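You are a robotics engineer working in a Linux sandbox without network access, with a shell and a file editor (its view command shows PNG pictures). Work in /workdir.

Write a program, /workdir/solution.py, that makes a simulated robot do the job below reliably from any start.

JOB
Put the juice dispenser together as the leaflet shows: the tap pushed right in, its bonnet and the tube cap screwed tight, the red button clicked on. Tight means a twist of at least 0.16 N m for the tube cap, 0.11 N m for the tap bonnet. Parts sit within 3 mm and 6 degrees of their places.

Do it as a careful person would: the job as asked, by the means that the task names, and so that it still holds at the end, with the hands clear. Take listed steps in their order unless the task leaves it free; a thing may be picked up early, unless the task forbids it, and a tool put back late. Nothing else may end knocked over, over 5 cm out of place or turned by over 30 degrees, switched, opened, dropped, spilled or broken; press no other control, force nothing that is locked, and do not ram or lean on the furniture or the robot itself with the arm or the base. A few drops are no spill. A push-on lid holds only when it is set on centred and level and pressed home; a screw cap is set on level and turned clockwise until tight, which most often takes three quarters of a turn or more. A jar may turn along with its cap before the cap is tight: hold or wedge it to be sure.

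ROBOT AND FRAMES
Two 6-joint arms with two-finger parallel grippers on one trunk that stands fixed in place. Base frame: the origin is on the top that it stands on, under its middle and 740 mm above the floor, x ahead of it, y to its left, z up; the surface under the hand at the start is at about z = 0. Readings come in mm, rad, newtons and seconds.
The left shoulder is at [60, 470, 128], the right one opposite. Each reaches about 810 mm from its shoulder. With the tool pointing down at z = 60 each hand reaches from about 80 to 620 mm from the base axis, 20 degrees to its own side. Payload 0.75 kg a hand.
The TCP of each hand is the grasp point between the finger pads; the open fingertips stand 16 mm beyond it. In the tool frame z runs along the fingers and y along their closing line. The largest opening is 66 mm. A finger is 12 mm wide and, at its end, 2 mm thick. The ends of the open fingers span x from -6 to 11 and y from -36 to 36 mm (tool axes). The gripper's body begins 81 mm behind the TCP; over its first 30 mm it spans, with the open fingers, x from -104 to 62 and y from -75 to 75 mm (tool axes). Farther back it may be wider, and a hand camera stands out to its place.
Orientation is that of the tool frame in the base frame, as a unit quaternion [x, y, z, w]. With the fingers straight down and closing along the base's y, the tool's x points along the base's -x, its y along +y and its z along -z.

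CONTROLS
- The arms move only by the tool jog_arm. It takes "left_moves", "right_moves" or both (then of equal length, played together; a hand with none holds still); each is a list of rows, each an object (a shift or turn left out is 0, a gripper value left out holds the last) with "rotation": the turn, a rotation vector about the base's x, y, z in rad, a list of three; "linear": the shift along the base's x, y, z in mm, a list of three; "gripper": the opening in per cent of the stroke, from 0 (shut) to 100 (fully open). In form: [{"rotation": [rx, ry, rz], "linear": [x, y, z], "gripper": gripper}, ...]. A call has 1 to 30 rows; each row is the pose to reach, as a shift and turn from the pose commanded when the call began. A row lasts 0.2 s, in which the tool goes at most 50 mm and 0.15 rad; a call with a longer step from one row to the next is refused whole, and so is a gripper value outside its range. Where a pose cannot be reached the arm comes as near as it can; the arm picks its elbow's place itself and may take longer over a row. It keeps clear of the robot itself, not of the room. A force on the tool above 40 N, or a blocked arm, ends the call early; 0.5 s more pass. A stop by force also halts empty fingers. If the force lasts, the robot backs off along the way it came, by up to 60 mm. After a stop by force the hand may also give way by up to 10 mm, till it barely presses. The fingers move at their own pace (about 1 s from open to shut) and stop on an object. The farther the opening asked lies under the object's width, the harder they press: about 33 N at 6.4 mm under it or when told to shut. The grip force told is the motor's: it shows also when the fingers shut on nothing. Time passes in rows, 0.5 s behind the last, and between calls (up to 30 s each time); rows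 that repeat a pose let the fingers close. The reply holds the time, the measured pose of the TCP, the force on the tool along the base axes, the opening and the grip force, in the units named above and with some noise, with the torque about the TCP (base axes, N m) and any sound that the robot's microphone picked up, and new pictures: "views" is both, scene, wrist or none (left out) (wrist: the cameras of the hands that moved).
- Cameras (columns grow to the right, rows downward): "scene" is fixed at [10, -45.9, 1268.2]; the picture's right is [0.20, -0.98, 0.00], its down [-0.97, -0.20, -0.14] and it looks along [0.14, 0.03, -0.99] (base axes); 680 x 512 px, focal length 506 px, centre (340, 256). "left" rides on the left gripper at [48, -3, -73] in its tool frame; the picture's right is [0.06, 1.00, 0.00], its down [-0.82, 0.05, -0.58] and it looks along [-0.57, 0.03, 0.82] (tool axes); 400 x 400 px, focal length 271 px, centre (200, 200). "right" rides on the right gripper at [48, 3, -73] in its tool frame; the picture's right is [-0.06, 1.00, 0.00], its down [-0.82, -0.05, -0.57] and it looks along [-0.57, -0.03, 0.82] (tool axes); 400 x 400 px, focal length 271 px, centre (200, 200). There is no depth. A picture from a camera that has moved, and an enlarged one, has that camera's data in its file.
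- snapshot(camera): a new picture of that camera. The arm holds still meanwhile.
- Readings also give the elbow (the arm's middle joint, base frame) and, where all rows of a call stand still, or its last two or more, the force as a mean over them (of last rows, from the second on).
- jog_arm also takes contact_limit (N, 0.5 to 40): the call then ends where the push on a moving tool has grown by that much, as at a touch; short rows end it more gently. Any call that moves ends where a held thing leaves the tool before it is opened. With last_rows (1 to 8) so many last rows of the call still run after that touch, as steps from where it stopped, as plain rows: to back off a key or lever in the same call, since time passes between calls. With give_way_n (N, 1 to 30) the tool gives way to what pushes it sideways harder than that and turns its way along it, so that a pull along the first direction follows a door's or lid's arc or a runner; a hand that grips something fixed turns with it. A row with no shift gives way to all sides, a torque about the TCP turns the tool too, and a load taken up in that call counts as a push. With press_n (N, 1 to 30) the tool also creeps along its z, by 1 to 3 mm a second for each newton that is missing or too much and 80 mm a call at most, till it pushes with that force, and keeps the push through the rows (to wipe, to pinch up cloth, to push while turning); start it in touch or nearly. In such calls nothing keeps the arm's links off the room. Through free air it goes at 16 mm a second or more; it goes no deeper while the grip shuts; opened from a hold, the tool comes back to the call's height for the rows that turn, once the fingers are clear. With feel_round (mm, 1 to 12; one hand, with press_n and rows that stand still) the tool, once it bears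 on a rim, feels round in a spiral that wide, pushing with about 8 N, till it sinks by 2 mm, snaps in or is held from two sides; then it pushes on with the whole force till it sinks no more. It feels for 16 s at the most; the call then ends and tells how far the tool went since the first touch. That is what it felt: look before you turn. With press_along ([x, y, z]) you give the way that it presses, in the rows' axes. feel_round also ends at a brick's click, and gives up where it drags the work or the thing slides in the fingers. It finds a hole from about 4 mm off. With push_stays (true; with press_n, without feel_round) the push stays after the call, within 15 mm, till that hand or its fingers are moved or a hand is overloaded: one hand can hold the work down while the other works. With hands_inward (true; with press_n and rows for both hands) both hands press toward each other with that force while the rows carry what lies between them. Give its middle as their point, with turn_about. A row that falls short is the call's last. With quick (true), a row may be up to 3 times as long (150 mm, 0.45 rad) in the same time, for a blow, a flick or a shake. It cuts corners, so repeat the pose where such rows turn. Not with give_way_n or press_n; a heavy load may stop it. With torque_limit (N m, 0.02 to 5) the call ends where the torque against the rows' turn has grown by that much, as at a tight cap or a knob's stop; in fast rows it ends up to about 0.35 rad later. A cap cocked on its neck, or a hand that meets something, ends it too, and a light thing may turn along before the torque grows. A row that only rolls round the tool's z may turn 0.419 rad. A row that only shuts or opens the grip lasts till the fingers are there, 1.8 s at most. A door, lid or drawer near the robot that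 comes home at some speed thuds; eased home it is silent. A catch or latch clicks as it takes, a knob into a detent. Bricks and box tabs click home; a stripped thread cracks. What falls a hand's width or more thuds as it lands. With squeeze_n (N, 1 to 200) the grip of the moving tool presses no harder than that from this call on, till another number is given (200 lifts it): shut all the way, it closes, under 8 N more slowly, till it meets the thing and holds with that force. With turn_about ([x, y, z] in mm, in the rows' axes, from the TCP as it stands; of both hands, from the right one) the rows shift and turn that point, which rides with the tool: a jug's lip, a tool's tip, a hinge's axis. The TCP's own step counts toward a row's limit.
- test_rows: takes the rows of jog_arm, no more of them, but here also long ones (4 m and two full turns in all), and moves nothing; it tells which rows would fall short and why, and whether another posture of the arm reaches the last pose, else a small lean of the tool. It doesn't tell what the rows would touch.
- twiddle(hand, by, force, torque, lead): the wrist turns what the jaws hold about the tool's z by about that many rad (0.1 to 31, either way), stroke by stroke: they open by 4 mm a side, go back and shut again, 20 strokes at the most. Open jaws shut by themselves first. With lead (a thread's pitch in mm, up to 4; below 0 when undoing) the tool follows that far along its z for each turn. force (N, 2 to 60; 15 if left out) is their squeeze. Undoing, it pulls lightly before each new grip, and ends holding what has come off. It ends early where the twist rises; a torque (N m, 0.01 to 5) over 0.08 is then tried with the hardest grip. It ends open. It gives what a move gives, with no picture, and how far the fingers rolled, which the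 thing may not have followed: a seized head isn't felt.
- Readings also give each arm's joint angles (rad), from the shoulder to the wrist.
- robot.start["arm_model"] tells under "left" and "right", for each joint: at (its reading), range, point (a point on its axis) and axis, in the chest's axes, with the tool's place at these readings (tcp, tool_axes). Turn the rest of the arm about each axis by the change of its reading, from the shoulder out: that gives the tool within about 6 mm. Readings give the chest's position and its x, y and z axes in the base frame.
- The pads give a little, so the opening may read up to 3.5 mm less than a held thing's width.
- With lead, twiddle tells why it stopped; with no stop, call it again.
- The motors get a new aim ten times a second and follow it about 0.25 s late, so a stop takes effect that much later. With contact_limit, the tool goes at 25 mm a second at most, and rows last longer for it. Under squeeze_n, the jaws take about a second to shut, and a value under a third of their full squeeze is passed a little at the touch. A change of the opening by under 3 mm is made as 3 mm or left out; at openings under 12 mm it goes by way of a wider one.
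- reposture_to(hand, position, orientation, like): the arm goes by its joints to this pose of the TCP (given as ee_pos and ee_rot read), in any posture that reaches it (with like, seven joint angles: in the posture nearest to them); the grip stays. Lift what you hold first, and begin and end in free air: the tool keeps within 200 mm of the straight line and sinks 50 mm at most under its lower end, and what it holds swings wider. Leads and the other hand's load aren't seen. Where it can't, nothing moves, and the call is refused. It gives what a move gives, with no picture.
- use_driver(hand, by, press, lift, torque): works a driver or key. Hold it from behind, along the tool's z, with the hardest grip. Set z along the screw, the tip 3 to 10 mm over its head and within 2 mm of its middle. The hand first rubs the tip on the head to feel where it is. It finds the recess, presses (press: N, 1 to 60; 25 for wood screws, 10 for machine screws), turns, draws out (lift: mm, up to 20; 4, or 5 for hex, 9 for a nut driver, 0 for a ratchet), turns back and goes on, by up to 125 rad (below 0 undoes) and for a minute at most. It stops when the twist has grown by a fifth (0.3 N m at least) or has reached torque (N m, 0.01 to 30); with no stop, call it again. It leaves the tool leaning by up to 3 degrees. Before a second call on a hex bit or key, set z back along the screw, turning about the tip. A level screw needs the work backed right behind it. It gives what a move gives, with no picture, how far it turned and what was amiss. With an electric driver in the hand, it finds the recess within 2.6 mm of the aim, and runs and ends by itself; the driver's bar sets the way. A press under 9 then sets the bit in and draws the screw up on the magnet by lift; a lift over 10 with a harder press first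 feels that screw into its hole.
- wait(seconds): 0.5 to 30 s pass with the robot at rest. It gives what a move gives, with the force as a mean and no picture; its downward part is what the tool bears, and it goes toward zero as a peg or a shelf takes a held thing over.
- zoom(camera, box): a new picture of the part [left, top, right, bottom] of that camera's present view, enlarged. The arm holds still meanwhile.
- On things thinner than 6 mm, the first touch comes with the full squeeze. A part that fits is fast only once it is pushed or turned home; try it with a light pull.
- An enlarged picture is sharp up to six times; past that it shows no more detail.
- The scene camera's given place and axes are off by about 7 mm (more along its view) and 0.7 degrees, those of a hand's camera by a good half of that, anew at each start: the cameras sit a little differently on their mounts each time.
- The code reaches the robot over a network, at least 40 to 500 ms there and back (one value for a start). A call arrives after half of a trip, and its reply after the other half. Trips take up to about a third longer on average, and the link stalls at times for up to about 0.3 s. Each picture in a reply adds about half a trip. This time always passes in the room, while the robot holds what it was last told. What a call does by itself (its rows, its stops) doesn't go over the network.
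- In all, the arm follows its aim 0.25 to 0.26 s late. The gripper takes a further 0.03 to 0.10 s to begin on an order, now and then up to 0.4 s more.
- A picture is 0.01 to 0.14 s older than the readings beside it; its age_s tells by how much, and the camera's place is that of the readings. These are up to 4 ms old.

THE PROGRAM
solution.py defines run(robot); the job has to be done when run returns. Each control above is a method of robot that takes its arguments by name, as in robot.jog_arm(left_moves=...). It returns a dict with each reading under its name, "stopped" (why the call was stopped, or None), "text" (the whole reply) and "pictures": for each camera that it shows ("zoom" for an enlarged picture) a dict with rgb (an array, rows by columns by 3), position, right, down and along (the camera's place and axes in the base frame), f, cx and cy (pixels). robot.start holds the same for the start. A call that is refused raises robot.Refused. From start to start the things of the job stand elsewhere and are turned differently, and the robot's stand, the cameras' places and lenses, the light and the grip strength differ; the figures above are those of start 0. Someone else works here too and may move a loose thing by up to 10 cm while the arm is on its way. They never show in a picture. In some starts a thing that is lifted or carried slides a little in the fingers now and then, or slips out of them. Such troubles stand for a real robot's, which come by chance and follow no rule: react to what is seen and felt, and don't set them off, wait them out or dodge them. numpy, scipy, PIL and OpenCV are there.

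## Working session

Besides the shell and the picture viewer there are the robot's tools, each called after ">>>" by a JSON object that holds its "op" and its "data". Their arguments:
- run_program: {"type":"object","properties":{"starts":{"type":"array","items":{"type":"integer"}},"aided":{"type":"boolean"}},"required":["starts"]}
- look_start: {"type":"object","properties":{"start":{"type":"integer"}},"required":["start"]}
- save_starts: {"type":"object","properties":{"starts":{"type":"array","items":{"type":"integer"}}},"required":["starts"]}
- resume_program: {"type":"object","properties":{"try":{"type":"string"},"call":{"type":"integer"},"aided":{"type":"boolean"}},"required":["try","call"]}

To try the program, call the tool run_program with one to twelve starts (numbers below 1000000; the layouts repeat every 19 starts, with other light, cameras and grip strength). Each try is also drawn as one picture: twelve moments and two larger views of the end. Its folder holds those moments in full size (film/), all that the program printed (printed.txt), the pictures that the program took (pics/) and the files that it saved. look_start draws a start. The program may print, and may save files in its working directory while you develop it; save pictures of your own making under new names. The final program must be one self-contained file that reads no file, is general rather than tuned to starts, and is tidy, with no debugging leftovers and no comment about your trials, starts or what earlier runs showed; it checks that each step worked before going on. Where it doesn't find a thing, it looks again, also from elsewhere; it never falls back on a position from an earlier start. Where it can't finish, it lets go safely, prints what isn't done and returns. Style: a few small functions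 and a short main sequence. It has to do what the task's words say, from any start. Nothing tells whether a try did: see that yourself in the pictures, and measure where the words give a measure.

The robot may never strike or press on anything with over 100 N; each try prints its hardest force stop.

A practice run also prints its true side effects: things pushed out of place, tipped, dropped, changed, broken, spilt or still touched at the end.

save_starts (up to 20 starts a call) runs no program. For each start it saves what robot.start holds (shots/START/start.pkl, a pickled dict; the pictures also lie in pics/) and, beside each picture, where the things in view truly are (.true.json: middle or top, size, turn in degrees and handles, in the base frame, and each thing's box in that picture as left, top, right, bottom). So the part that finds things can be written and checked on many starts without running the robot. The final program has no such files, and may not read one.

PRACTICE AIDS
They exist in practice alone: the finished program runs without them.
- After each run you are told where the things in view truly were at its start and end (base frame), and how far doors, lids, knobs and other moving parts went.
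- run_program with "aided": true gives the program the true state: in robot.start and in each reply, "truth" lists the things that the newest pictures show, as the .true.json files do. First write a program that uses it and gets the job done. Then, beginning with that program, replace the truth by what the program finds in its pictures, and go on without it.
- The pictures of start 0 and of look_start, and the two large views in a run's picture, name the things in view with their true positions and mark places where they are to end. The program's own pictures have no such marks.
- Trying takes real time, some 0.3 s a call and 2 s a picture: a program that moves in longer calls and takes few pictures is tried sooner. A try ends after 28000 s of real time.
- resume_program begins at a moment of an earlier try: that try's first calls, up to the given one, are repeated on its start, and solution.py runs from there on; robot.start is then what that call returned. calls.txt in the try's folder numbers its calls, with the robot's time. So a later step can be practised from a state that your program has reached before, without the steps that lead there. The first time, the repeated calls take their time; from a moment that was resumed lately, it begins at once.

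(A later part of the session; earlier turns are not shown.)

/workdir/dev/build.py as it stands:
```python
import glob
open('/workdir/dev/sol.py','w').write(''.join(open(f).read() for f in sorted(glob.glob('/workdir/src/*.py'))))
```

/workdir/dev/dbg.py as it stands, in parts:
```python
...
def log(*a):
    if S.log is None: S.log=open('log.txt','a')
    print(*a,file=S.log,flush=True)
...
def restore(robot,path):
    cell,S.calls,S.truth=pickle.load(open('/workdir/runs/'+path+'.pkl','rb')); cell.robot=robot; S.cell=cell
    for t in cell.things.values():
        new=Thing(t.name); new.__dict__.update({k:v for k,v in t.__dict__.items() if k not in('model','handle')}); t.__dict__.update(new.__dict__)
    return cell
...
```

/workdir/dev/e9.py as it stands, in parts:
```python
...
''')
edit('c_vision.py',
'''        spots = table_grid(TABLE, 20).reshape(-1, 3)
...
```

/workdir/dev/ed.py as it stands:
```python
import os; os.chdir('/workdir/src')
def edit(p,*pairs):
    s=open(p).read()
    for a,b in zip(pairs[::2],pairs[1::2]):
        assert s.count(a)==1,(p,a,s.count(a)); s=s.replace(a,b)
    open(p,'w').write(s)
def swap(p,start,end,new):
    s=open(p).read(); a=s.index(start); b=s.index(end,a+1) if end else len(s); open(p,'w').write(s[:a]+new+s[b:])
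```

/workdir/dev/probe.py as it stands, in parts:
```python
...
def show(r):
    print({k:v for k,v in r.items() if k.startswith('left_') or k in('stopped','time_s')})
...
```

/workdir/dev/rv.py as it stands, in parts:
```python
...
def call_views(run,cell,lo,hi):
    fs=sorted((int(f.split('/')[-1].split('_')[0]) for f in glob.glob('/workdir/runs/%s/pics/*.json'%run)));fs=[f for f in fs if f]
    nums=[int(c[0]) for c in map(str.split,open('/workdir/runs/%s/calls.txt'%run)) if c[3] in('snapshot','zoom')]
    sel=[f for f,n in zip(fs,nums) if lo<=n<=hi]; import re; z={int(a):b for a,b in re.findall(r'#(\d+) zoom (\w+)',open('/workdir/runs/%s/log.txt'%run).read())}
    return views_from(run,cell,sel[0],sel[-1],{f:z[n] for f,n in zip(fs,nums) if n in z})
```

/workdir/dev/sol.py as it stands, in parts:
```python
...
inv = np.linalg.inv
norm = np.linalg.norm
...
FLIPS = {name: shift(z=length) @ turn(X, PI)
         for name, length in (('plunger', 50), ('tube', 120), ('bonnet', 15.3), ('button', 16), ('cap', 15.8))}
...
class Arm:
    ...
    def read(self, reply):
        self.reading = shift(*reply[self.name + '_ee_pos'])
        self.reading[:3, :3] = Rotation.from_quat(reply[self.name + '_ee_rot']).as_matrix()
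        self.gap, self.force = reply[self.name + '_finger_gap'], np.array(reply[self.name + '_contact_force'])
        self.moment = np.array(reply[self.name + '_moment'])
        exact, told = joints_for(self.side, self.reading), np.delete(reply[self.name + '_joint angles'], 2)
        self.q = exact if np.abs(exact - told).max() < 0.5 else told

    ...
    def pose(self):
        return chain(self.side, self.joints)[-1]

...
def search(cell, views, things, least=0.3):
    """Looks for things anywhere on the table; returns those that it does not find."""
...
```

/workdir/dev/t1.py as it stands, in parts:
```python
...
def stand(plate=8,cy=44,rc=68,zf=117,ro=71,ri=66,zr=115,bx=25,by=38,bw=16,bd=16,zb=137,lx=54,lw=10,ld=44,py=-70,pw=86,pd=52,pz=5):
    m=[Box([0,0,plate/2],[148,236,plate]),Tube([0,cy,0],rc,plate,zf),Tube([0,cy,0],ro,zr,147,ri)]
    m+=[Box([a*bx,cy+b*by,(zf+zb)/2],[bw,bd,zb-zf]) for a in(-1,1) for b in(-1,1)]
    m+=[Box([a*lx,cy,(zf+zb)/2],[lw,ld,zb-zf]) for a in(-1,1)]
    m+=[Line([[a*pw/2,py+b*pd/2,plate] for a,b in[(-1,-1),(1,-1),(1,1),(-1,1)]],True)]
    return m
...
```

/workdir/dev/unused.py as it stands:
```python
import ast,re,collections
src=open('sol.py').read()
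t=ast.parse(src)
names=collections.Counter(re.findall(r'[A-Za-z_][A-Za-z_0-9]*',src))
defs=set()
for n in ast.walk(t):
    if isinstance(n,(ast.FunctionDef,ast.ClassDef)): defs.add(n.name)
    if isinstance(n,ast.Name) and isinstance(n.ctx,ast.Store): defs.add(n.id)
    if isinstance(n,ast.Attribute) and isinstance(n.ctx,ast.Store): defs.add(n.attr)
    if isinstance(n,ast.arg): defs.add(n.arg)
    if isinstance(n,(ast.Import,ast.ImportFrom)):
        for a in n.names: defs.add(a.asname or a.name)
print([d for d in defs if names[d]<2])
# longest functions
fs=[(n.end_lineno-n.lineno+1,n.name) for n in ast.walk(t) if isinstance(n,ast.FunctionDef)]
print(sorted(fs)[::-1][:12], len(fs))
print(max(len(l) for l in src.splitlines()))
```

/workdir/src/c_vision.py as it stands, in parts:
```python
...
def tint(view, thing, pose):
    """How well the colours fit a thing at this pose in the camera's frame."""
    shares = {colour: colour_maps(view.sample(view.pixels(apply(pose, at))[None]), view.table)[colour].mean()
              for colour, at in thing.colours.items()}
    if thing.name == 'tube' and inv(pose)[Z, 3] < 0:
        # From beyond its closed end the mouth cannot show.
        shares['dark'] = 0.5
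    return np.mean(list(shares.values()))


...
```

View /workdir/pics/a.png

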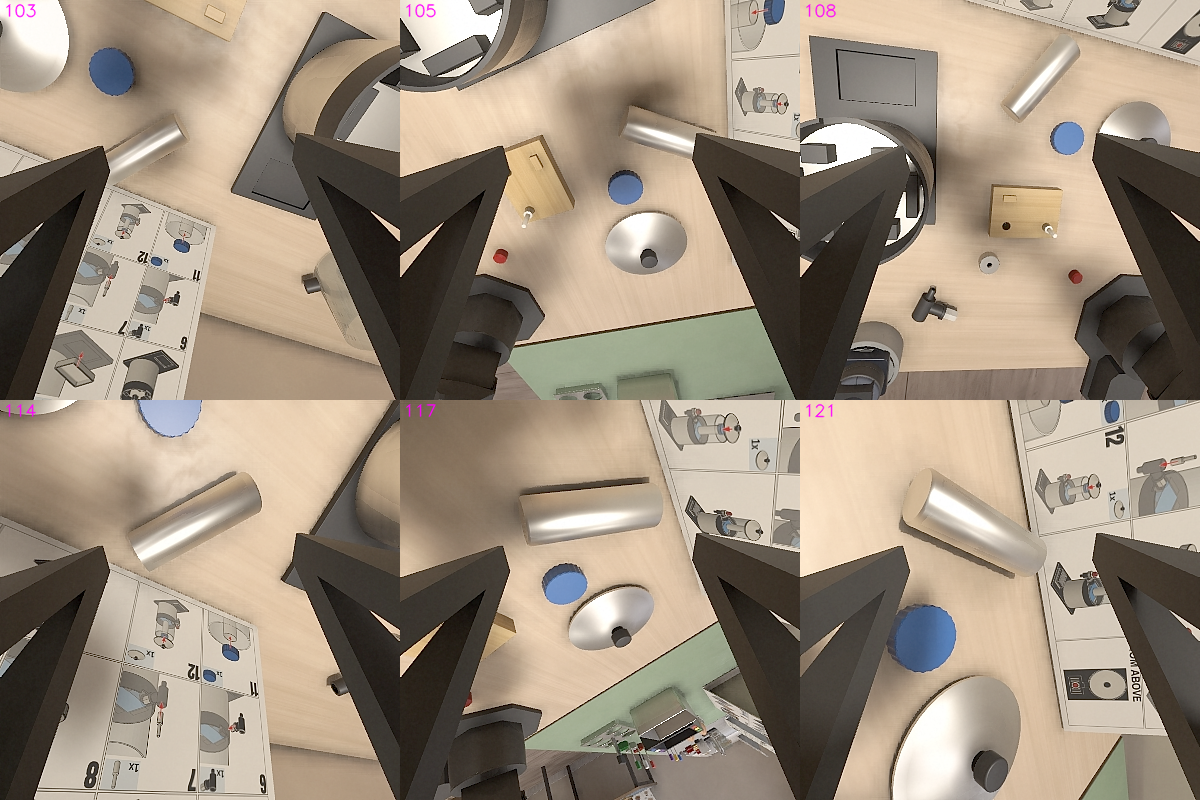

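```bash
cd /workdir/dev; export PYTHONPATH=/workdir/dev:$PYTHONPATH; python3 - <<'EOF'
from ed import *
edit('c_vision.py',
'''    if thing.name == 'tube' and inv(pose)[Z, 3] < 0:
        # From beyond its closed end the mouth cannot show.
''','''    eye = inv(pose @ FLIPS['tube'])[:3, 3]
    if thing.name == 'tube' and -eye[Z] < 0.25 * norm(eye):
        # The dark mouth shows only from in front of it.
''')
EOF
python3 build.py; for r in 325 326 327 328; do grep -n "look_closely tube\|> search" ../runs/110_start$r/log.txt | tail -4; done; cat > t_w.py <<'EOF'
from rv import *
import re
for run in '110_start325','110_start326','110_start327','110_start328':
    txt=open('/workdir/runs/%s/log.txt'%run).read()
    for lo,hi,tr in re.findall(r'look_closely tube #(\d+).*?search #(\d+).*?(ENDS.*?tilt \d+)',txt,re.S):
        cell=restore(None,run+'/ck0'); t=cell.things['tube']; t.disturbed=True; views=call_views(run,cell,int(lo),int(hi))
        res=[]; sp=sol.support
        def sup(c,v,th,pose):
            r=sp(c,v,th,pose); res.append((round(r[0],2),np.round(pose[:3,2],1).tolist())); return r
        sol.support=sup; m=search(cell,views,[t],.15); sol.support=sp
        print(run,' '.join(tr.split()),sorted(res,reverse=True)[:5],flush=True)
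EOF
timeout 560 python3 t_w.py
```

```text
113:-> search #60 t160 real 201
218:--> search #108 t306 real 407
220:--> look_closely tube #108 t306 real 421
235:---> search #118 t350 real 457
114:-> search #61 t165 real 202
222:--> search #112 t323 real 413
224:--> look_closely tube #112 t323 real 425
240:---> search #123 t367 real 458
237:---> search #120 t348 real 449
378:--> search #188 t526 real 667
380:--> look_closely tube #188 t526 real 671
394:---> search #197 t560 real 691
233:---> search #116 t337 real 413
476:--> search #230 t655 real 779
478:--> look_closely tube #230 t655 real 782
492:---> search #239 t691 real 801
110_start325 ENDS [-4. 9.2 0. ] TRUTH tube [295.0, -106.0, 20.0] yaw -157.0 tilt 90 [(np.float64(0.85), [-0.3, 0.9, 0.0]), (np.float64(0.79), [0.3, -0.9, -0.0]), (np.float64(0.73), [0.5, -0.9, 0.0]), (np.float64(0.72), [-0.5, 0.9, -0.0]), (np.float64(0.56), [-0.3, 0.9, 0.0])]
110_start326 ENDS [-8.4 5.4 0. ] TRUTH tube [456.0, -193.0, 20.0] yaw -123.0 tilt 90 [(np.float64(0.85), [0.9, -0.5, -0.0]), (np.float64(0.85), [0.8, -0.6, -0.0]), (np.float64(0.81), [-0.9, 0.5, 0.0]), (np.float64(0.8), [-0.8, 0.6, 0.0]), (np.float64(0.62), [-0.9, 0.5, 0.0])]
110_start327 ENDS [ 8.5 5.2 -0. ] TRUTH tube [151.0, -116.0, 20.0] yaw 122.0 tilt 90 [(np.float64(0.79), [0.9, 0.5, 0.0]), (np.float64(0.78), [0.9, 0.5, -0.0]), (np.float64(0.74), [-0.9, -0.5, -0.0]), (np.float64(0.6), [-0.9, -0.5, 0.0]), (np.float64(0.24), [0.0, 1.0, 0.0])]
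110_start327 ENDS [-8.6 -5.1 -0. ] TRUTH tube [36.0, 144.0, 20.0] yaw 120.0 tilt 90 [(np.float64(0.8), [-0.9, -0.5, 0.0]), (np.float64(0.8), [-0.9, -0.5, -0.0]), (np.float64(0.69), [0.9, 0.5, 0.0]), (np.float64(0.69), [0.9, 0.5, -0.0]), (np.float64(0.46), [-0.9, -0.5, 0.0])]
110_start328 ENDS [-9.9 -1.7 -0. ] TRUTH tube [170.0, 17.0, 20.0] yaw 100.0 tilt 90 [(np.float64(0.83), [1.0, 0.2, -0.0]), (np.float64(0.79), [-1.0, -0.2, 0.0]), (np.float64(0.53), [1.0, 0.2, 0.0]), (np.float64(0.49), [-1.0, -0.2, 0.0]), (np.float64(0.41), [-0.5, -0.9, 0.0])]
110_start328 ENDS [ -0. 0. -10.] TRUTH tube [164.0, -259.0, 60.0] yaw 164.0 tilt 180 [(np.float64(0.56), [0.0, -0.0, -1.0]), (np.float64(0.39), [0.0, 0.0, 1.0]), (np.float64(0.37), [0.0, 1.0, -0.0]), (np.float64(0.37), [-0.0, -1.0, 0.0]), (np.float64(0.28), [0.0, 0.0, 1.0])]
```

```bash
cd /workdir/dev; python3 unused.py; cp sol.py ../solution.py; cp sol.py v111.py; rm -rf ../src_111; cp -r ../src ../src_111; python3 -c "import ast;ast.parse(open('/workdir/solution.py').read())"; head -30 ../solution.py; grep -n "open(\|pickle\|truth\|import " ../solution.py
```

```text
[]
[(32, 'route'), (30, 'drag'), (27, '__init__'), (25, 'push_home'), (23, 'look_around'), (21, 'viewpoints'), (21, 'solve'), (21, 'search'), (21, 'find'), (21, 'clearance'), (20, 'enter'), (19, 'sight_held')] 205
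140
"""Assemble the juice dispenser in the order of its leaflet.

Lengths are in mm and angles in rad. Poses are 4x4 matrices in the base frame.
Things are located by fitting edge models to pictures; the same fits calibrate
the arms and the cameras while the job goes on.
"""
from collections import namedtuple
from contextlib import suppress

import cv2
import numpy as np
from scipy.sparse.csgraph import dijkstra
from scipy.spatial.transform import Rotation

PI = np.pi
X, Y, Z = range(3)
UP = np.array([0, 0, 1.0])


class Trouble(Exception):
    """A step did not work."""


# ---------------------------------------------------------------- poses

def shift(x=0.0, y=0.0, z=0.0):
    pose = np.eye(4)
    pose[:3, 3] = x, y, z
    return pose

7:from collections import namedtuple
8:from contextlib import suppress
10:import cv2
11:import numpy as np
12:from scipy.sparse.csgraph import dijkstra
13:from scipy.spatial.transform import Rotation
```

>>> {"op": "run_program", "data": {"starts": [400,401,402,403,404,405,406,407,408,409,410,411]}}

```text
start 400: the program ran to its end; ended at 2542 s after 1227 calls; force stops 0; side effects: none; picture: runs/111_start400/film.png
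truly, at the start (base frame, mm): dispenser stand middle [365.0, -35.0, 74.0], turned -77.0 degrees; drip pan middle [178.0, -92.0, 8.0], turned -72.0 degrees; drip grid middle [167.0, 119.0, 11.0], turned 57.0 degrees; cooling block middle [127.0, 285.0, 11.0], turned 170.0 degrees; juice tank middle [380.0, 291.0, 60.0], turned 95.0 degrees; tap body middle [178.0, -371.0, 12.0], turned 89.0 degrees; valve plunger middle [249.0, -340.0, 35.0], turned -90.0 degrees; ice tube middle [410.0, -194.0, 60.0], turned -65.0 degrees; tank lid middle [418.0, -360.0, 24.0], turned 101.0 degrees; tap bonnet middle [278.0, -176.0, 8.0], turned -70.0 degrees; tap button middle [98.0, -336.0, 8.0], turned -157.0 degrees; tube cap middle [340.0, -190.0, 8.0], turned -90.0 degrees; tap holder middle [270.0, -305.0, 14.0], turned -90.0 degrees; leaflet middle [624.0, -321.0, 133.0], turned -90.0 degrees
truly, at the end (base frame, mm): dispenser stand middle [210.0, 66.0, 74.0], turned -91.0 degrees; drip pan middle [132.0, 66.0, 14.0], turned 90.0 degrees; drip grid middle [133.0, 67.0, 21.0], turned -90.0 degrees; cooling block middle [254.0, 65.0, 123.0], turned 90.0 degrees; juice tank middle [242.0, 65.0, 195.0], turned -92.0 degrees; tap body middle [153.0, 67.0, 150.0], turned -92.0 degrees; ice tube middle [253.0, 64.0, 199.0], turned 166.0 degrees; tank lid middle [252.0, 64.0, 272.0], turned -50.0 degrees; tap bonnet middle [130.0, 68.0, 174.0], turned -45.0 degrees; tap button middle [129.0, 69.0, 196.0], turned 47.0 degrees; tube cap middle [253.0, 64.0, 255.0], turned -160.0 degrees
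pan: the stand is not where it was

start 401: the program ran to its end; ended at 2728 s after 1350 calls; force stops 0; side effects: none; picture: runs/111_start401/film.png
truly, at the start (base frame, mm): dispenser stand middle [373.0, 45.0, 74.0], turned 95.0 degrees; drip pan middle [213.0, 259.0, 8.0], turned -30.0 degrees; drip grid middle [426.0, 452.0, 11.0], turned 128.0 degrees; cooling block middle [275.0, 420.0, 11.0], turned 26.0 degrees; juice tank middle [425.0, 251.0, 60.0], turned 43.0 degrees; tap body middle [75.0, -295.0, 12.0], turned -84.0 degrees; valve plunger middle [179.0, -186.0, 35.0], turned -94.0 degrees; ice tube middle [469.0, -141.0, 60.0], turned 11.0 degrees; tank lid middle [392.0, -323.0, 24.0], turned -11.0 degrees; tap bonnet middle [309.0, -100.0, 8.0], turned 16.0 degrees; tap button middle [250.0, -328.0, 8.0], turned -68.0 degrees; tube cap middle [397.0, -89.0, 8.0], turned 92.0 degrees; tap holder middle [202.0, -152.0, 14.0], turned -94.0 degrees; leaflet middle [618.0, -216.0, 133.0], turned -88.0 degrees
truly, at the end (base frame, mm): dispenser stand middle [237.0, 63.0, 74.0], turned 92.0 degrees; drip pan middle [315.0, 64.0, 14.0], turned 91.0 degrees; drip grid middle [314.0, 64.0, 21.0], turned 91.0 degrees; cooling block middle [193.0, 62.0, 123.0], turned -89.0 degrees; juice tank middle [203.0, 61.0, 195.0], turned 92.0 degrees; tap body middle [292.0, 63.0, 150.0], turned 92.0 degrees; ice tube middle [192.0, 60.0, 199.0], turned -66.0 degrees; tank lid middle [191.0, 60.0, 272.0], turned -163.0 degrees; tap bonnet middle [314.0, 64.0, 174.0], turned 17.0 degrees; tap button middle [315.0, 65.0, 196.0], turned 174.0 degrees; tube cap middle [192.0, 60.0, 255.0], turned 85.0 degrees
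cap: the cap is not where it was

start 402: the program ran to its end; ended at 2174 s after 1102 calls; force stops 0; side effects: none; picture: runs/111_start402/film.png
truly, at the start (base frame, mm): dispenser stand middle [339.0, 7.0, 74.0], turned 96.0 degrees; drip pan middle [345.0, 457.0, 8.0], turned 34.0 degrees; drip grid middle [269.0, 258.0, 11.0], turned 147.0 degrees; cooling block middle [218.0, 457.0, 11.0], turned 135.0 degrees; juice tank middle [517.0, 222.0, 60.0], turned 47.0 degrees; tap body middle [86.0, -99.0, 12.0], turned -109.0 degrees; valve plunger middle [247.0, -249.0, 35.0], turned -85.0 degrees; ice tube middle [440.0, -158.0, 60.0], turned -175.0 degrees; tank lid middle [396.0, -374.0, 24.0], turned -4.0 degrees; tap bonnet middle [170.0, -171.0, 8.0], turned -52.0 degrees; tap button middle [153.0, -333.0, 8.0], turned 81.0 degrees; tube cap middle [387.0, -258.0, 8.0], turned -176.0 degrees; tap holder middle [265.0, -213.0, 14.0], turned -85.0 degrees; leaflet middle [629.0, -250.0, 133.0], turned -90.0 degrees
truly, at the end (base frame, mm): dispenser stand middle [242.0, 70.0, 74.0], turned 97.0 degrees; drip pan middle [320.0, 79.0, 14.0], turned 97.0 degrees; drip grid middle [319.0, 78.0, 21.0], turned -84.0 degrees; cooling block middle [199.0, 64.0, 123.0], turned -83.0 degrees; juice tank middle [208.0, 66.0, 195.0], turned 96.0 degrees; tap body middle [296.0, 76.0, 150.0], turned 96.0 degrees; ice tube middle [197.0, 65.0, 199.0], turned -88.0 degrees; tank lid middle [197.0, 65.0, 272.0], turned -163.0 degrees; tap bonnet middle [319.0, 79.0, 174.0], turned 74.0 degrees; tap button middle [320.0, 80.0, 196.0], turned -97.0 degrees; tube cap middle [197.0, 65.0, 255.0], turned -139.0 degrees
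pan: the pan is not where it was
lid: stopped in row 5 (right hand): the held thing left the tool; the commanded pose is now the measured one

start 403: the program ran to its end; ended at 2968 s after 1302 calls; force stops 0; side effects: none; picture: runs/111_start403/film.png
truly, at the start (base frame, mm): dispenser stand middle [368.0, -1.0, 74.0], turned -88.0 degrees; drip pan middle [385.0, 203.0, 8.0], turned 166.0 degrees; drip grid middle [227.0, 157.0, 11.0], turned 66.0 degrees; cooling block middle [277.0, 345.0, 11.0], turned -179.0 degrees; juice tank middle [602.0, 241.0, 60.0], turned 60.0 degrees; tap body middle [175.0, -40.0, 12.0], turned -152.0 degrees; valve plunger middle [221.0, -271.0, 35.0], turned -77.0 degrees; ice tube middle [456.0, -172.0, 60.0], turned -8.0 degrees; tank lid middle [398.0, -418.0, 24.0], turned 69.0 degrees; tap bonnet middle [331.0, -133.0, 8.0], turned 47.0 degrees; tap button middle [165.0, -341.0, 8.0], turned 96.0 degrees; tube cap middle [338.0, -248.0, 8.0], turned 111.0 degrees; tap holder middle [234.0, -232.0, 14.0], turned -77.0 degrees; leaflet middle [629.0, -280.0, 133.0], turned -90.0 degrees
truly, at the end (base frame, mm): dispenser stand middle [203.0, 52.0, 74.0], turned -85.0 degrees; drip pan middle [125.0, 45.0, 14.0], turned -85.0 degrees; drip grid middle [126.0, 45.0, 21.0], turned -85.0 degrees; cooling block middle [247.0, 56.0, 123.0], turned 95.0 degrees; juice tank middle [236.0, 53.0, 195.0], turned -86.0 degrees; tap body middle [148.0, 46.0, 150.0], turned -86.0 degrees; ice tube middle [248.0, 53.0, 199.0], turned 113.0 degrees; tank lid middle [247.0, 54.0, 272.0], turned 24.0 degrees; tap bonnet middle [125.0, 45.0, 174.0], turned -122.0 degrees; tap button middle [124.0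, 45.0, 196.0], turned -77.0 degrees; tube cap middle [248.0, 53.0, 255.0], turned 164.0 degrees
pan: the tap is not where it was
pan: the pan does not sit in its place
grid: the grid does not sit in its place

start 404: the program ran to its end; ended at 2038 s after 1152 calls; force stops 0; side effects: none; picture: runs/111_start404/film.png
truly, at the start (base frame, mm): dispenser stand middle [384.0, 0.0, 74.0], turned -87.0 degrees; drip pan middle [146.0, 102.0, 8.0], turned 57.0 degrees; drip grid middle [179.0, 314.0, 11.0], turned 144.0 degrees; cooling block middle [450.0, 429.0, 11.0], turned 3.0 degrees; juice tank middle [413.0, 243.0, 60.0], turned 47.0 degrees; tap body middle [278.0, -440.0, 12.0], turned -134.0 degrees; valve plunger middle [270.0, -291.0, 35.0], turned -79.0 degrees; ice tube middle [423.0, -146.0, 60.0], turned -16.0 degrees; tank lid middle [434.0, -276.0, 24.0], turned -87.0 degrees; tap bonnet middle [211.0, -121.0, 8.0], turned -15.0 degrees; tap button middle [86.0, -204.0, 8.0], turned 114.0 degrees; tube cap middle [327.0, -131.0, 8.0], turned -19.0 degrees; tap holder middle [284.0, -252.0, 14.0], turned -79.0 degrees; leaflet middle [619.0, -336.0, 133.0], turned -89.0 degrees
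truly, at the end (base frame, mm): dispenser stand middle [210.0, 62.0, 74.0], turned -86.0 degrees; drip pan middle [131.0, 56.0, 14.0], turned 93.0 degrees; drip grid middle [132.0, 57.0, 21.0], turned 94.0 degrees; cooling block middle [253.0, 66.0, 123.0], turned -85.0 degrees; juice tank middle [243.0, 65.0, 195.0], turned -86.0 degrees; tap body middle [154.0, 59.0, 150.0], turned -86.0 degrees; ice tube middle [254.0, 65.0, 199.0], turned -116.0 degrees; tank lid middle [254.0, 65.0, 272.0], turned 47.0 degrees; tap bonnet middle [132.0, 57.0, 174.0], turned -167.0 degrees; tap button middle [131.0, 58.0, 196.0], turned -32.0 degrees; tube cap middle [254.0, 65.0, 255.0], turned 13.0 degrees

start 405: the program ran to its end; ended at 1973 s after 1060 calls; force stops 0; side effects: none; picture: runs/111_start405/film.png
truly, at the start (base frame, mm): dispenser stand middle [375.0, -3.0, 74.0], turned -79.0 degrees; drip pan middle [200.0, 200.0, 8.0], turned -69.0 degrees; drip grid middle [447.0, 391.0, 11.0], turned 180.0 degrees; cooling block middle [233.0, 351.0, 11.0], turned -156.0 degrees; juice tank middle [532.0, 216.0, 60.0], turned 139.0 degrees; tap body middle [282.0, -165.0, 12.0], turned -162.0 degrees; valve plunger middle [192.0, -297.0, 35.0], turned -91.0 degrees; ice tube middle [429.0, -166.0, 60.0], turned -76.0 degrees; tank lid middle [370.0, -319.0, 24.0], turned 90.0 degrees; tap bonnet middle [198.0, -127.0, 8.0], turned 69.0 degrees; tap button middle [173.0, -385.0, 8.0], turned 147.0 degrees; tube cap middle [354.0, -155.0, 8.0], turned -79.0 degrees; tap holder middle [213.0, -262.0, 14.0], turned -91.0 degrees; leaflet middle [627.0, -265.0, 133.0], turned -91.0 degrees
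truly, at the end (base frame, mm): dispenser stand middle [196.0, 60.0, 74.0], turned -85.0 degrees; drip pan middle [117.0, 53.0, 14.0], turned -85.0 degrees; drip grid middle [118.0, 54.0, 21.0], turned 95.0 degrees; cooling block middle [240.0, 65.0, 123.0], turned 95.0 degrees; juice tank middle [229.0, 64.0, 195.0], turned -85.0 degrees; tap body middle [141.0, 55.0, 150.0], turned -85.0 degrees; ice tube middle [240.0, 65.0, 199.0], turned 12.0 degrees; tank lid middle [240.0, 64.0, 272.0], turned -123.0 degrees; tap bonnet middle [118.0, 53.0, 174.0], turned -85.0 degrees; tap button middle [117.0, 54.0, 196.0], turned 44.0 degrees; tube cap middle [240.0, 65.0, 255.0], turned 7.0 degrees

start 406: the program ran to its end; ended at 2273 s after 1228 calls; force stops 0; side effects: none; picture: runs/111_start406/film.png
truly, at the start (base frame, mm): dispenser stand middle [285.0, -23.0, 74.0], turned 87.0 degrees; drip pan middle [302.0, 156.0, 8.0], turned -53.0 degrees; drip grid middle [153.0, 356.0, 11.0], turned -97.0 degrees; cooling block middle [79.0, 166.0, 11.0], turned -172.0 degrees; juice tank middle [363.0, 329.0, 60.0], turned -54.0 degrees; tap body middle [44.0, -154.0, 12.0], turned 56.0 degrees; valve plunger middle [205.0, -348.0, 35.0], turned -93.0 degrees; ice tube middle [483.0, -41.0, 60.0], turned 28.0 degrees; tank lid middle [367.0, -323.0, 24.0], turned 78.0 degrees; tap bonnet middle [167.0, -177.0, 8.0], turned -76.0 degrees; tap button middle [244.0, -478.0, 8.0], turned 111.0 degrees; tube cap middle [359.0, -176.0, 8.0], turned -59.0 degrees; leaflet middle [575.0, -320.0, 133.0], turned -92.0 degrees; tap holder middle [227.0, -314.0, 14.0], turned -93.0 degrees
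truly, at the end (base frame, mm): dispenser stand middle [230.0, 51.0, 74.0], turned 85.0 degrees; drip pan middle [307.0, 44.0, 14.0], turned -95.0 degrees; drip grid middle [307.0, 43.0, 21.0], turned -95.0 degrees; cooling block middle [186.0, 55.0, 123.0], turned -95.0 degrees; juice tank middle [197.0, 53.0, 195.0], turned 85.0 degrees; tap body middle [285.0, 45.0, 150.0], turned 85.0 degrees; ice tube middle [185.0, 55.0, 199.0], turned 161.0 degrees; tank lid middle [185.0, 55.0, 272.0], turned -67.0 degrees; tap bonnet middle [308.0, 43.0, 174.0], turned 176.0 degrees; tap button middle [309.0, 43.0, 196.0], turned 24.0 degrees; tube cap middle [185.0, 55.0, 255.0], turned -49.0 degrees
grid: the grid has swung too far in the fingers

start 407: the program ran to its end; ended at 2059 s after 1230 calls; force stops 0; side effects: none; picture: runs/111_start407/film.png
truly, at the start (base frame, mm): dispenser stand middle [387.0, -2.0, 74.0], turned -92.0 degrees; drip pan middle [230.0, 147.0, 8.0], turned -90.0 degrees; drip grid middle [375.0, 187.0, 11.0], turned 0.0 degrees; cooling block middle [256.0, 479.0, 11.0], turned 39.0 degrees; juice tank middle [524.0, 222.0, 60.0], turned 177.0 degrees; tap body middle [57.0, -245.0, 12.0], turned -13.0 degrees; valve plunger middle [253.0, -345.0, 35.0], turned -86.0 degrees; ice tube middle [440.0, -130.0, 60.0], turned -34.0 degrees; tank lid middle [420.0, -281.0, 24.0], turned -79.0 degrees; tap bonnet middle [81.0, -106.0, 8.0], turned 111.0 degrees; tap button middle [184.0, -347.0, 8.0], turned -151.0 degrees; tube cap middle [260.0, -176.0, 8.0], turned 144.0 degrees; tap holder middle [272.0, -309.0, 14.0], turned -86.0 degrees; leaflet middle [627.0, -261.0, 133.0], turned -90.0 degrees
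truly, at the end (base frame, mm): dispenser stand middle [202.0, 58.0, 74.0], turned -90.0 degrees; drip pan middle [122.0, 58.0, 14.0], turned 90.0 degrees; drip grid middle [121.0, 59.0, 21.0], turned -90.0 degrees; cooling block middle [247.0, 56.0, 123.0], turned 90.0 degrees; juice tank middle [235.0, 56.0, 195.0], turned -90.0 degrees; tap body middle [146.0, 56.0, 150.0], turned -90.0 degrees; ice tube middle [246.0, 56.0, 199.0], turned 87.0 degrees; tank lid middle [246.0, 55.0, 272.0], turned 52.0 degrees; tap bonnet middle [124.0, 56.0, 174.0], turned 54.0 degrees; tap button middle [123.0, 57.0, 196.0], turned 109.0 degrees; tube cap middle [246.0, 56.0, 255.0], turned 105.0 degrees

start 408: the program ran to its end; ended at 2108 s after 1196 calls; force stops 0; side effects: none; picture: runs/111_start408/film.png
truly, at the start (base frame, mm): dispenser stand middle [295.0, -62.0, 74.0], turned -89.0 degrees; drip pan middle [46.0, 238.0, 8.0], turned 130.0 degrees; drip grid middle [105.0, 54.0, 11.0], turned 44.0 degrees; cooling block middle [336.0, 100.0, 11.0], turned -166.0 degrees; juice tank middle [494.0, 173.0, 60.0], turned 16.0 degrees; tap body middle [194.0, -188.0, 12.0], turned -42.0 degrees; valve plunger middle [180.0, -340.0, 35.0], turned -98.0 degrees; ice tube middle [378.0, -204.0, 60.0], turned -68.0 degrees; tank lid middle [362.0, -339.0, 24.0], turned -29.0 degrees; tap bonnet middle [67.0, -216.0, 8.0], turned -176.0 degrees; tap button middle [63.0, -315.0, 8.0], turned -7.0 degrees; tube cap middle [303.0, -183.0, 8.0], turned -98.0 degrees; tap holder middle [205.0, -308.0, 14.0], turned -98.0 degrees; leaflet middle [579.0, -330.0, 133.0], turned -90.0 degrees
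truly, at the end (base frame, mm): dispenser stand middle [205.0, 65.0, 74.0], turned -88.0 degrees; drip pan middle [126.0, 63.0, 14.0], turned -87.0 degrees; drip grid middle [126.0, 63.0, 21.0], turned -86.0 degrees; cooling block middle [250.0, 67.0, 123.0], turned -88.0 degrees; juice tank middle [238.0, 65.0, 195.0], turned -88.0 degrees; tap body middle [149.0, 62.0, 150.0], turned -88.0 degrees; ice tube middle [249.0, 65.0, 199.0], turned -40.0 degrees; tank lid middle [248.0, 65.0, 272.0], turned 122.0 degrees; tap bonnet middle [126.0, 61.0, 174.0], turned -159.0 degrees; tap button middle [125.0, 61.0, 196.0], turned -166.0 degrees; tube cap middle [249.0, 65.0, 255.0], turned -143.0 degrees
tank: stopped in row 5 (left hand): the held thing left the tool; the commanded pose is now the measured one

start 409: the program ran to its end; ended at 2135 s after 1137 calls; force stops 0; side effects: none; picture: runs/111_start409/film.png
truly, at the start (base frame, mm): dispenser stand middle [342.0, -38.0, 74.0], turned -85.0 degrees; drip pan middle [171.0, 253.0, 8.0], turned 3.0 degrees; drip grid middle [520.0, 299.0, 11.0], turned -17.0 degrees; cooling block middle [277.0, 350.0, 11.0], turned -90.0 degrees; juice tank middle [510.0, 147.0, 60.0], turned 103.0 degrees; tap body middle [67.0, -215.0, 12.0], turned 126.0 degrees; valve plunger middle [210.0, -364.0, 35.0], turned -94.0 degrees; ice tube middle [423.0, -222.0, 60.0], turned 61.0 degrees; tank lid middle [367.0, -341.0, 24.0], turned -86.0 degrees; tap bonnet middle [158.0, -68.0, 8.0], turned 113.0 degrees; tap button middle [338.0, -523.0, 8.0], turned 126.0 degrees; tube cap middle [301.0, -215.0, 8.0], turned 5.0 degrees; tap holder middle [233.0, -331.0, 14.0], turned -94.0 degrees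; leaflet middle [570.0, -353.0, 133.0], turned -91.0 degrees
truly, at the end (base frame, mm): dispenser stand middle [200.0, 63.0, 74.0], turned -86.0 degrees; drip pan middle [123.0, 57.0, 14.0], turned -86.0 degrees; drip grid middle [124.0, 57.0, 21.0], turned -87.0 degrees; cooling block middle [244.0, 67.0, 123.0], turned -86.0 degrees; juice tank middle [234.0, 65.0, 195.0], turned -86.0 degrees; tap body middle [146.0, 59.0, 150.0], turned -86.0 degrees; ice tube middle [246.0, 66.0, 199.0], turned -50.0 degrees; tank lid middle [245.0, 66.0, 272.0], turned 69.0 degrees; tap bonnet middle [123.0, 57.0, 174.0], turned 108.0 degrees; tap button middle [122.0, 58.0, 196.0], turned 71.0 degrees; tube cap middle [246.0, 66.0, 255.0], turned -42.0 degrees

start 410: the program ran to its end; ended at 2437 s after 1217 calls; force stops 0; side effects: none; picture: runs/111_start410/film.png
truly, at the start (base frame, mm): dispenser stand middle [350.0, 10.0, 74.0], turned -95.0 degrees; drip pan middle [162.0, 107.0, 8.0], turned 78.0 degrees; drip grid middle [251.0, 210.0, 11.0], turned -19.0 degrees; cooling block middle [137.0, 323.0, 11.0], turned -126.0 degrees; juice tank middle [390.0, 260.0, 60.0], turned -11.0 degrees; tap body middle [190.0, -385.0, 12.0], turned -37.0 degrees; valve plunger middle [259.0, -296.0, 35.0], turned -93.0 degrees; ice tube middle [450.0, -119.0, 60.0], turned -109.0 degrees; tank lid middle [380.0, -450.0, 24.0], turned 178.0 degrees; tap bonnet middle [183.0, -110.0, 8.0], turned 132.0 degrees; tap button middle [136.0, -247.0, 8.0], turned -72.0 degrees; tube cap middle [296.0, -127.0, 8.0], turned -88.0 degrees; tap holder middle [282.0, -262.0, 14.0], turned -93.0 degrees; leaflet middle [601.0, -291.0, 133.0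], turned -88.0 degrees
truly, at the end (base frame, mm): dispenser stand middle [204.0, 58.0, 74.0], turned -89.0 degrees; drip pan middle [126.0, 58.0, 14.0], turned -89.0 degrees; drip grid middle [126.0, 58.0, 21.0], turned 91.0 degrees; cooling block middle [247.0, 58.0, 123.0], turned 91.0 degrees; juice tank middle [237.0, 59.0, 195.0], turned -89.0 degrees; tap body middle [148.0, 58.0, 150.0], turned -89.0 degrees; ice tube middle [248.0, 60.0, 199.0], turned 91.0 degrees; tank lid middle [248.0, 59.0, 272.0], turned 76.0 degrees; tap bonnet middle [125.0, 57.0, 174.0], turned 130.0 degrees; tap button middle [124.0, 57.0, 196.0], turned 153.0 degrees; tube cap middle [248.0, 60.0, 255.0], turned -162.0 degrees

start 411: the program ran to its end; ended at 2418 s after 1272 calls; force stops 0; side effects: none; picture: runs/111_start411/film.png
truly, at the start (base frame, mm): dispenser stand middle [345.0, 93.0, 74.0], turned 88.0 degrees; drip pan middle [250.0, 311.0, 8.0], turned 145.0 degrees; drip grid middle [282.0, 479.0, 11.0], turned -171.0 degrees; cooling block middle [142.0, 191.0, 11.0], turned -78.0 degrees; juice tank middle [438.0, 293.0, 60.0], turned 2.0 degrees; tap body middle [416.0, -157.0, 12.0], turned 154.0 degrees; valve plunger middle [171.0, -230.0, 35.0], turned -117.0 degrees; ice tube middle [426.0, -77.0, 60.0], turned -87.0 degrees; tank lid middle [374.0, -317.0, 24.0], turned 75.0 degrees; tap bonnet middle [110.0, 40.0, 8.0], turned -8.0 degrees; tap button middle [362.0, -451.0, 8.0], turned 167.0 degrees; tube cap middle [188.0, -55.0, 8.0], turned -123.0 degrees; tap holder middle [206.0, -208.0, 14.0], turned -117.0 degrees; leaflet middle [578.0, -213.0, 133.0], turned -91.0 degrees
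truly, at the end (base frame, mm): dispenser stand middle [236.0, 69.0, 74.0], turned 96.0 degrees; drip pan middle [313.0, 78.0, 14.0], turned -84.0 degrees; drip grid middle [313.0, 78.0, 21.0], turned -84.0 degrees; cooling block middle [192.0, 65.0, 123.0], turned -84.0 degrees; juice tank middle [203.0, 66.0, 195.0], turned 96.0 degrees; tap body middle [291.0, 75.0, 150.0], turned 96.0 degrees; ice tube middle [191.0, 64.0, 199.0], turned 67.0 degrees; tank lid middle [192.0, 63.0, 272.0], turned -78.0 degrees; tap bonnet middle [313.0, 78.0, 174.0], turned 97.0 degrees; tap button middle [314.0, 79.0, 196.0], turned 91.0 degrees; tube cap middle [191.0, 64.0, 255.0], turned -62.0 degrees
pan: the stand is not where it was
tap: the tap does not sit in its place
```

```bash
cd /workdir; ls runs/111_start402; cat > dev/ends.py <<'EOF'
import numpy as np
np.set_printoptions(precision=1,suppress=True,linewidth=200)
# stand(x,y,yaw), pan, grid, block, tank, tap, tube, lid, bonnet, button, cap
D={400:[(210,66,-91),(132,66),(133,67),(254,65),(242,65),(153,67),(253,64),(252,64),(130,68),(129,69),(253,64)],
401:[(237,63,92),(315,64),(314,64),(193,62),(203,61),(292,63),(192,60),(191,60),(314,64),(315,65),(192,60)],
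402:[(242,70,97),(320,79),(319,78),(199,64),(208,66),(296,76),(197,65),(197,65),(319,79),(320,80),(197,65)],
403:[(203,52,-85),(125,45),(126,45),(247,56),(236,53),(148,46),(248,53),(247,54),(125,45),(124,45),(248,53)],
404:[(210,62,-86),(131,56),(132,57),(253,66),(243,65),(154,59),(254,65),(254,65),(132,57),(131,58),(254,65)],
405:[(196,60,-85),(117,53),(118,54),(240,65),(229,64),(141,55),(240,65),(240,64),(118,53),(117,54),(240,65)],
406:[(230,51,85),(307,44),(307,43),(186,55),(197,53),(285,45),(185,55),(185,55),(308,43),(309,43),(185,55)],
407:[(202,58,-90),(122,58),(121,59),(247,56),(235,56),(146,56),(246,56),(246,55),(124,56),(123,57),(246,56)],
408:[(205,65,-88),(126,63),(126,63),(250,67),(238,65),(149,62),(249,65),(248,65),(126,61),(125,61),(249,65)],
409:[(200,63,-86),(123,57),(124,57),(244,67),(234,65),(146,59),(246,66),(245,66),(123,57),(122,58),(246,66)],
410:[(204,58,-89),(126,58),(126,58),(247,58),(237,59),(148,58),(248,60),(248,59),(125,57),(124,57),(248,60)],
411:[(236,69,96),(313,78),(313,78),(192,65),(203,66),(291,75),(191,64),(192,63),(313,78),(314,79),(191,64)]}
R=[]
for k,v in D.items():
    a=np.radians(v[0][2]); M=np.array([[np.cos(a),np.sin(a)],[-np.sin(a),np.cos(a)]])
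    R.append((np.array(v[1:])-v[0][:2])@M.T)
R=np.array(R); m=np.median(R,0); m[:,0]=0
print('pan grid block tank tap tube lid bonnet button cap'); print(m[:,1])
for k,r in zip(D,R): print(k,np.linalg.norm(r-m,axis=1))
EOF
python3 dev/ends.py; tail -5 runs/111_start402/calls.txt; grep -i "thud\|crack\|heard" runs/111_start*/calls.txt | cut -c1-200 | head -20
```

```text
calls.txt
film
film.png
pics
printed.txt
solution.py
pan grid block tank tap tube lid bonnet button cap
[-78.2 -77.5  44.2  33.1 -55.3  44.6  44.1 -78.2 -79.2  44.6]
400 [1.4 0.6 0.3 1.2 1.7 2.  2.5 1.9 2.5 2. ]
401 [1.7 1.8 0.6 1.3 2.  1.5 2.4 2.1 1.3 1.5]
402 [0.7 1.4 1.  1.2 1.2 0.9 1.2 0.8 0.7 0.9]
403 [0.2 0.3 0.2 1.9 1.2 2.9 1.8 0.2 0.2 2.9]
404 [1.2 0.8 1.4 0.7 1.2 0.5 0.1 0.5 1.5 0.5]
405 [1.2 1.1 1.1 1.1 0.2 1.2 0.2 0.2 0.9 1.2]
406 [0.9 1.3 0.2 0.9 1.2 0.6 1.  1.2 1.1 0.6]
407 [1.8 3.7 2.2 2.  2.1 2.1 3.  2.  1.  2.1]
408 [1.2 1.7 1.  1.2 1.3 1.7 1.9 1.5 1.5 1.7]
409 [1.1 1.4 0.9 1.  1.2 1.5 1.  1.2 1.1 1.5]
410 [1.4 1.5 1.4 0.4 1.2 1.4 0.3 0.9 0.9 1.4]
411 [1.1 0.9 0.6 0.5 0.2 0.7 1.4 1.2 1.9 0.7]
1098 2161.2 s jog_arm
1099 2161.4 s snapshot
1100 2163.3 s jog_arm
1101 2170.1 s jog_arm
1102 2174.0 s jog_arm
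```

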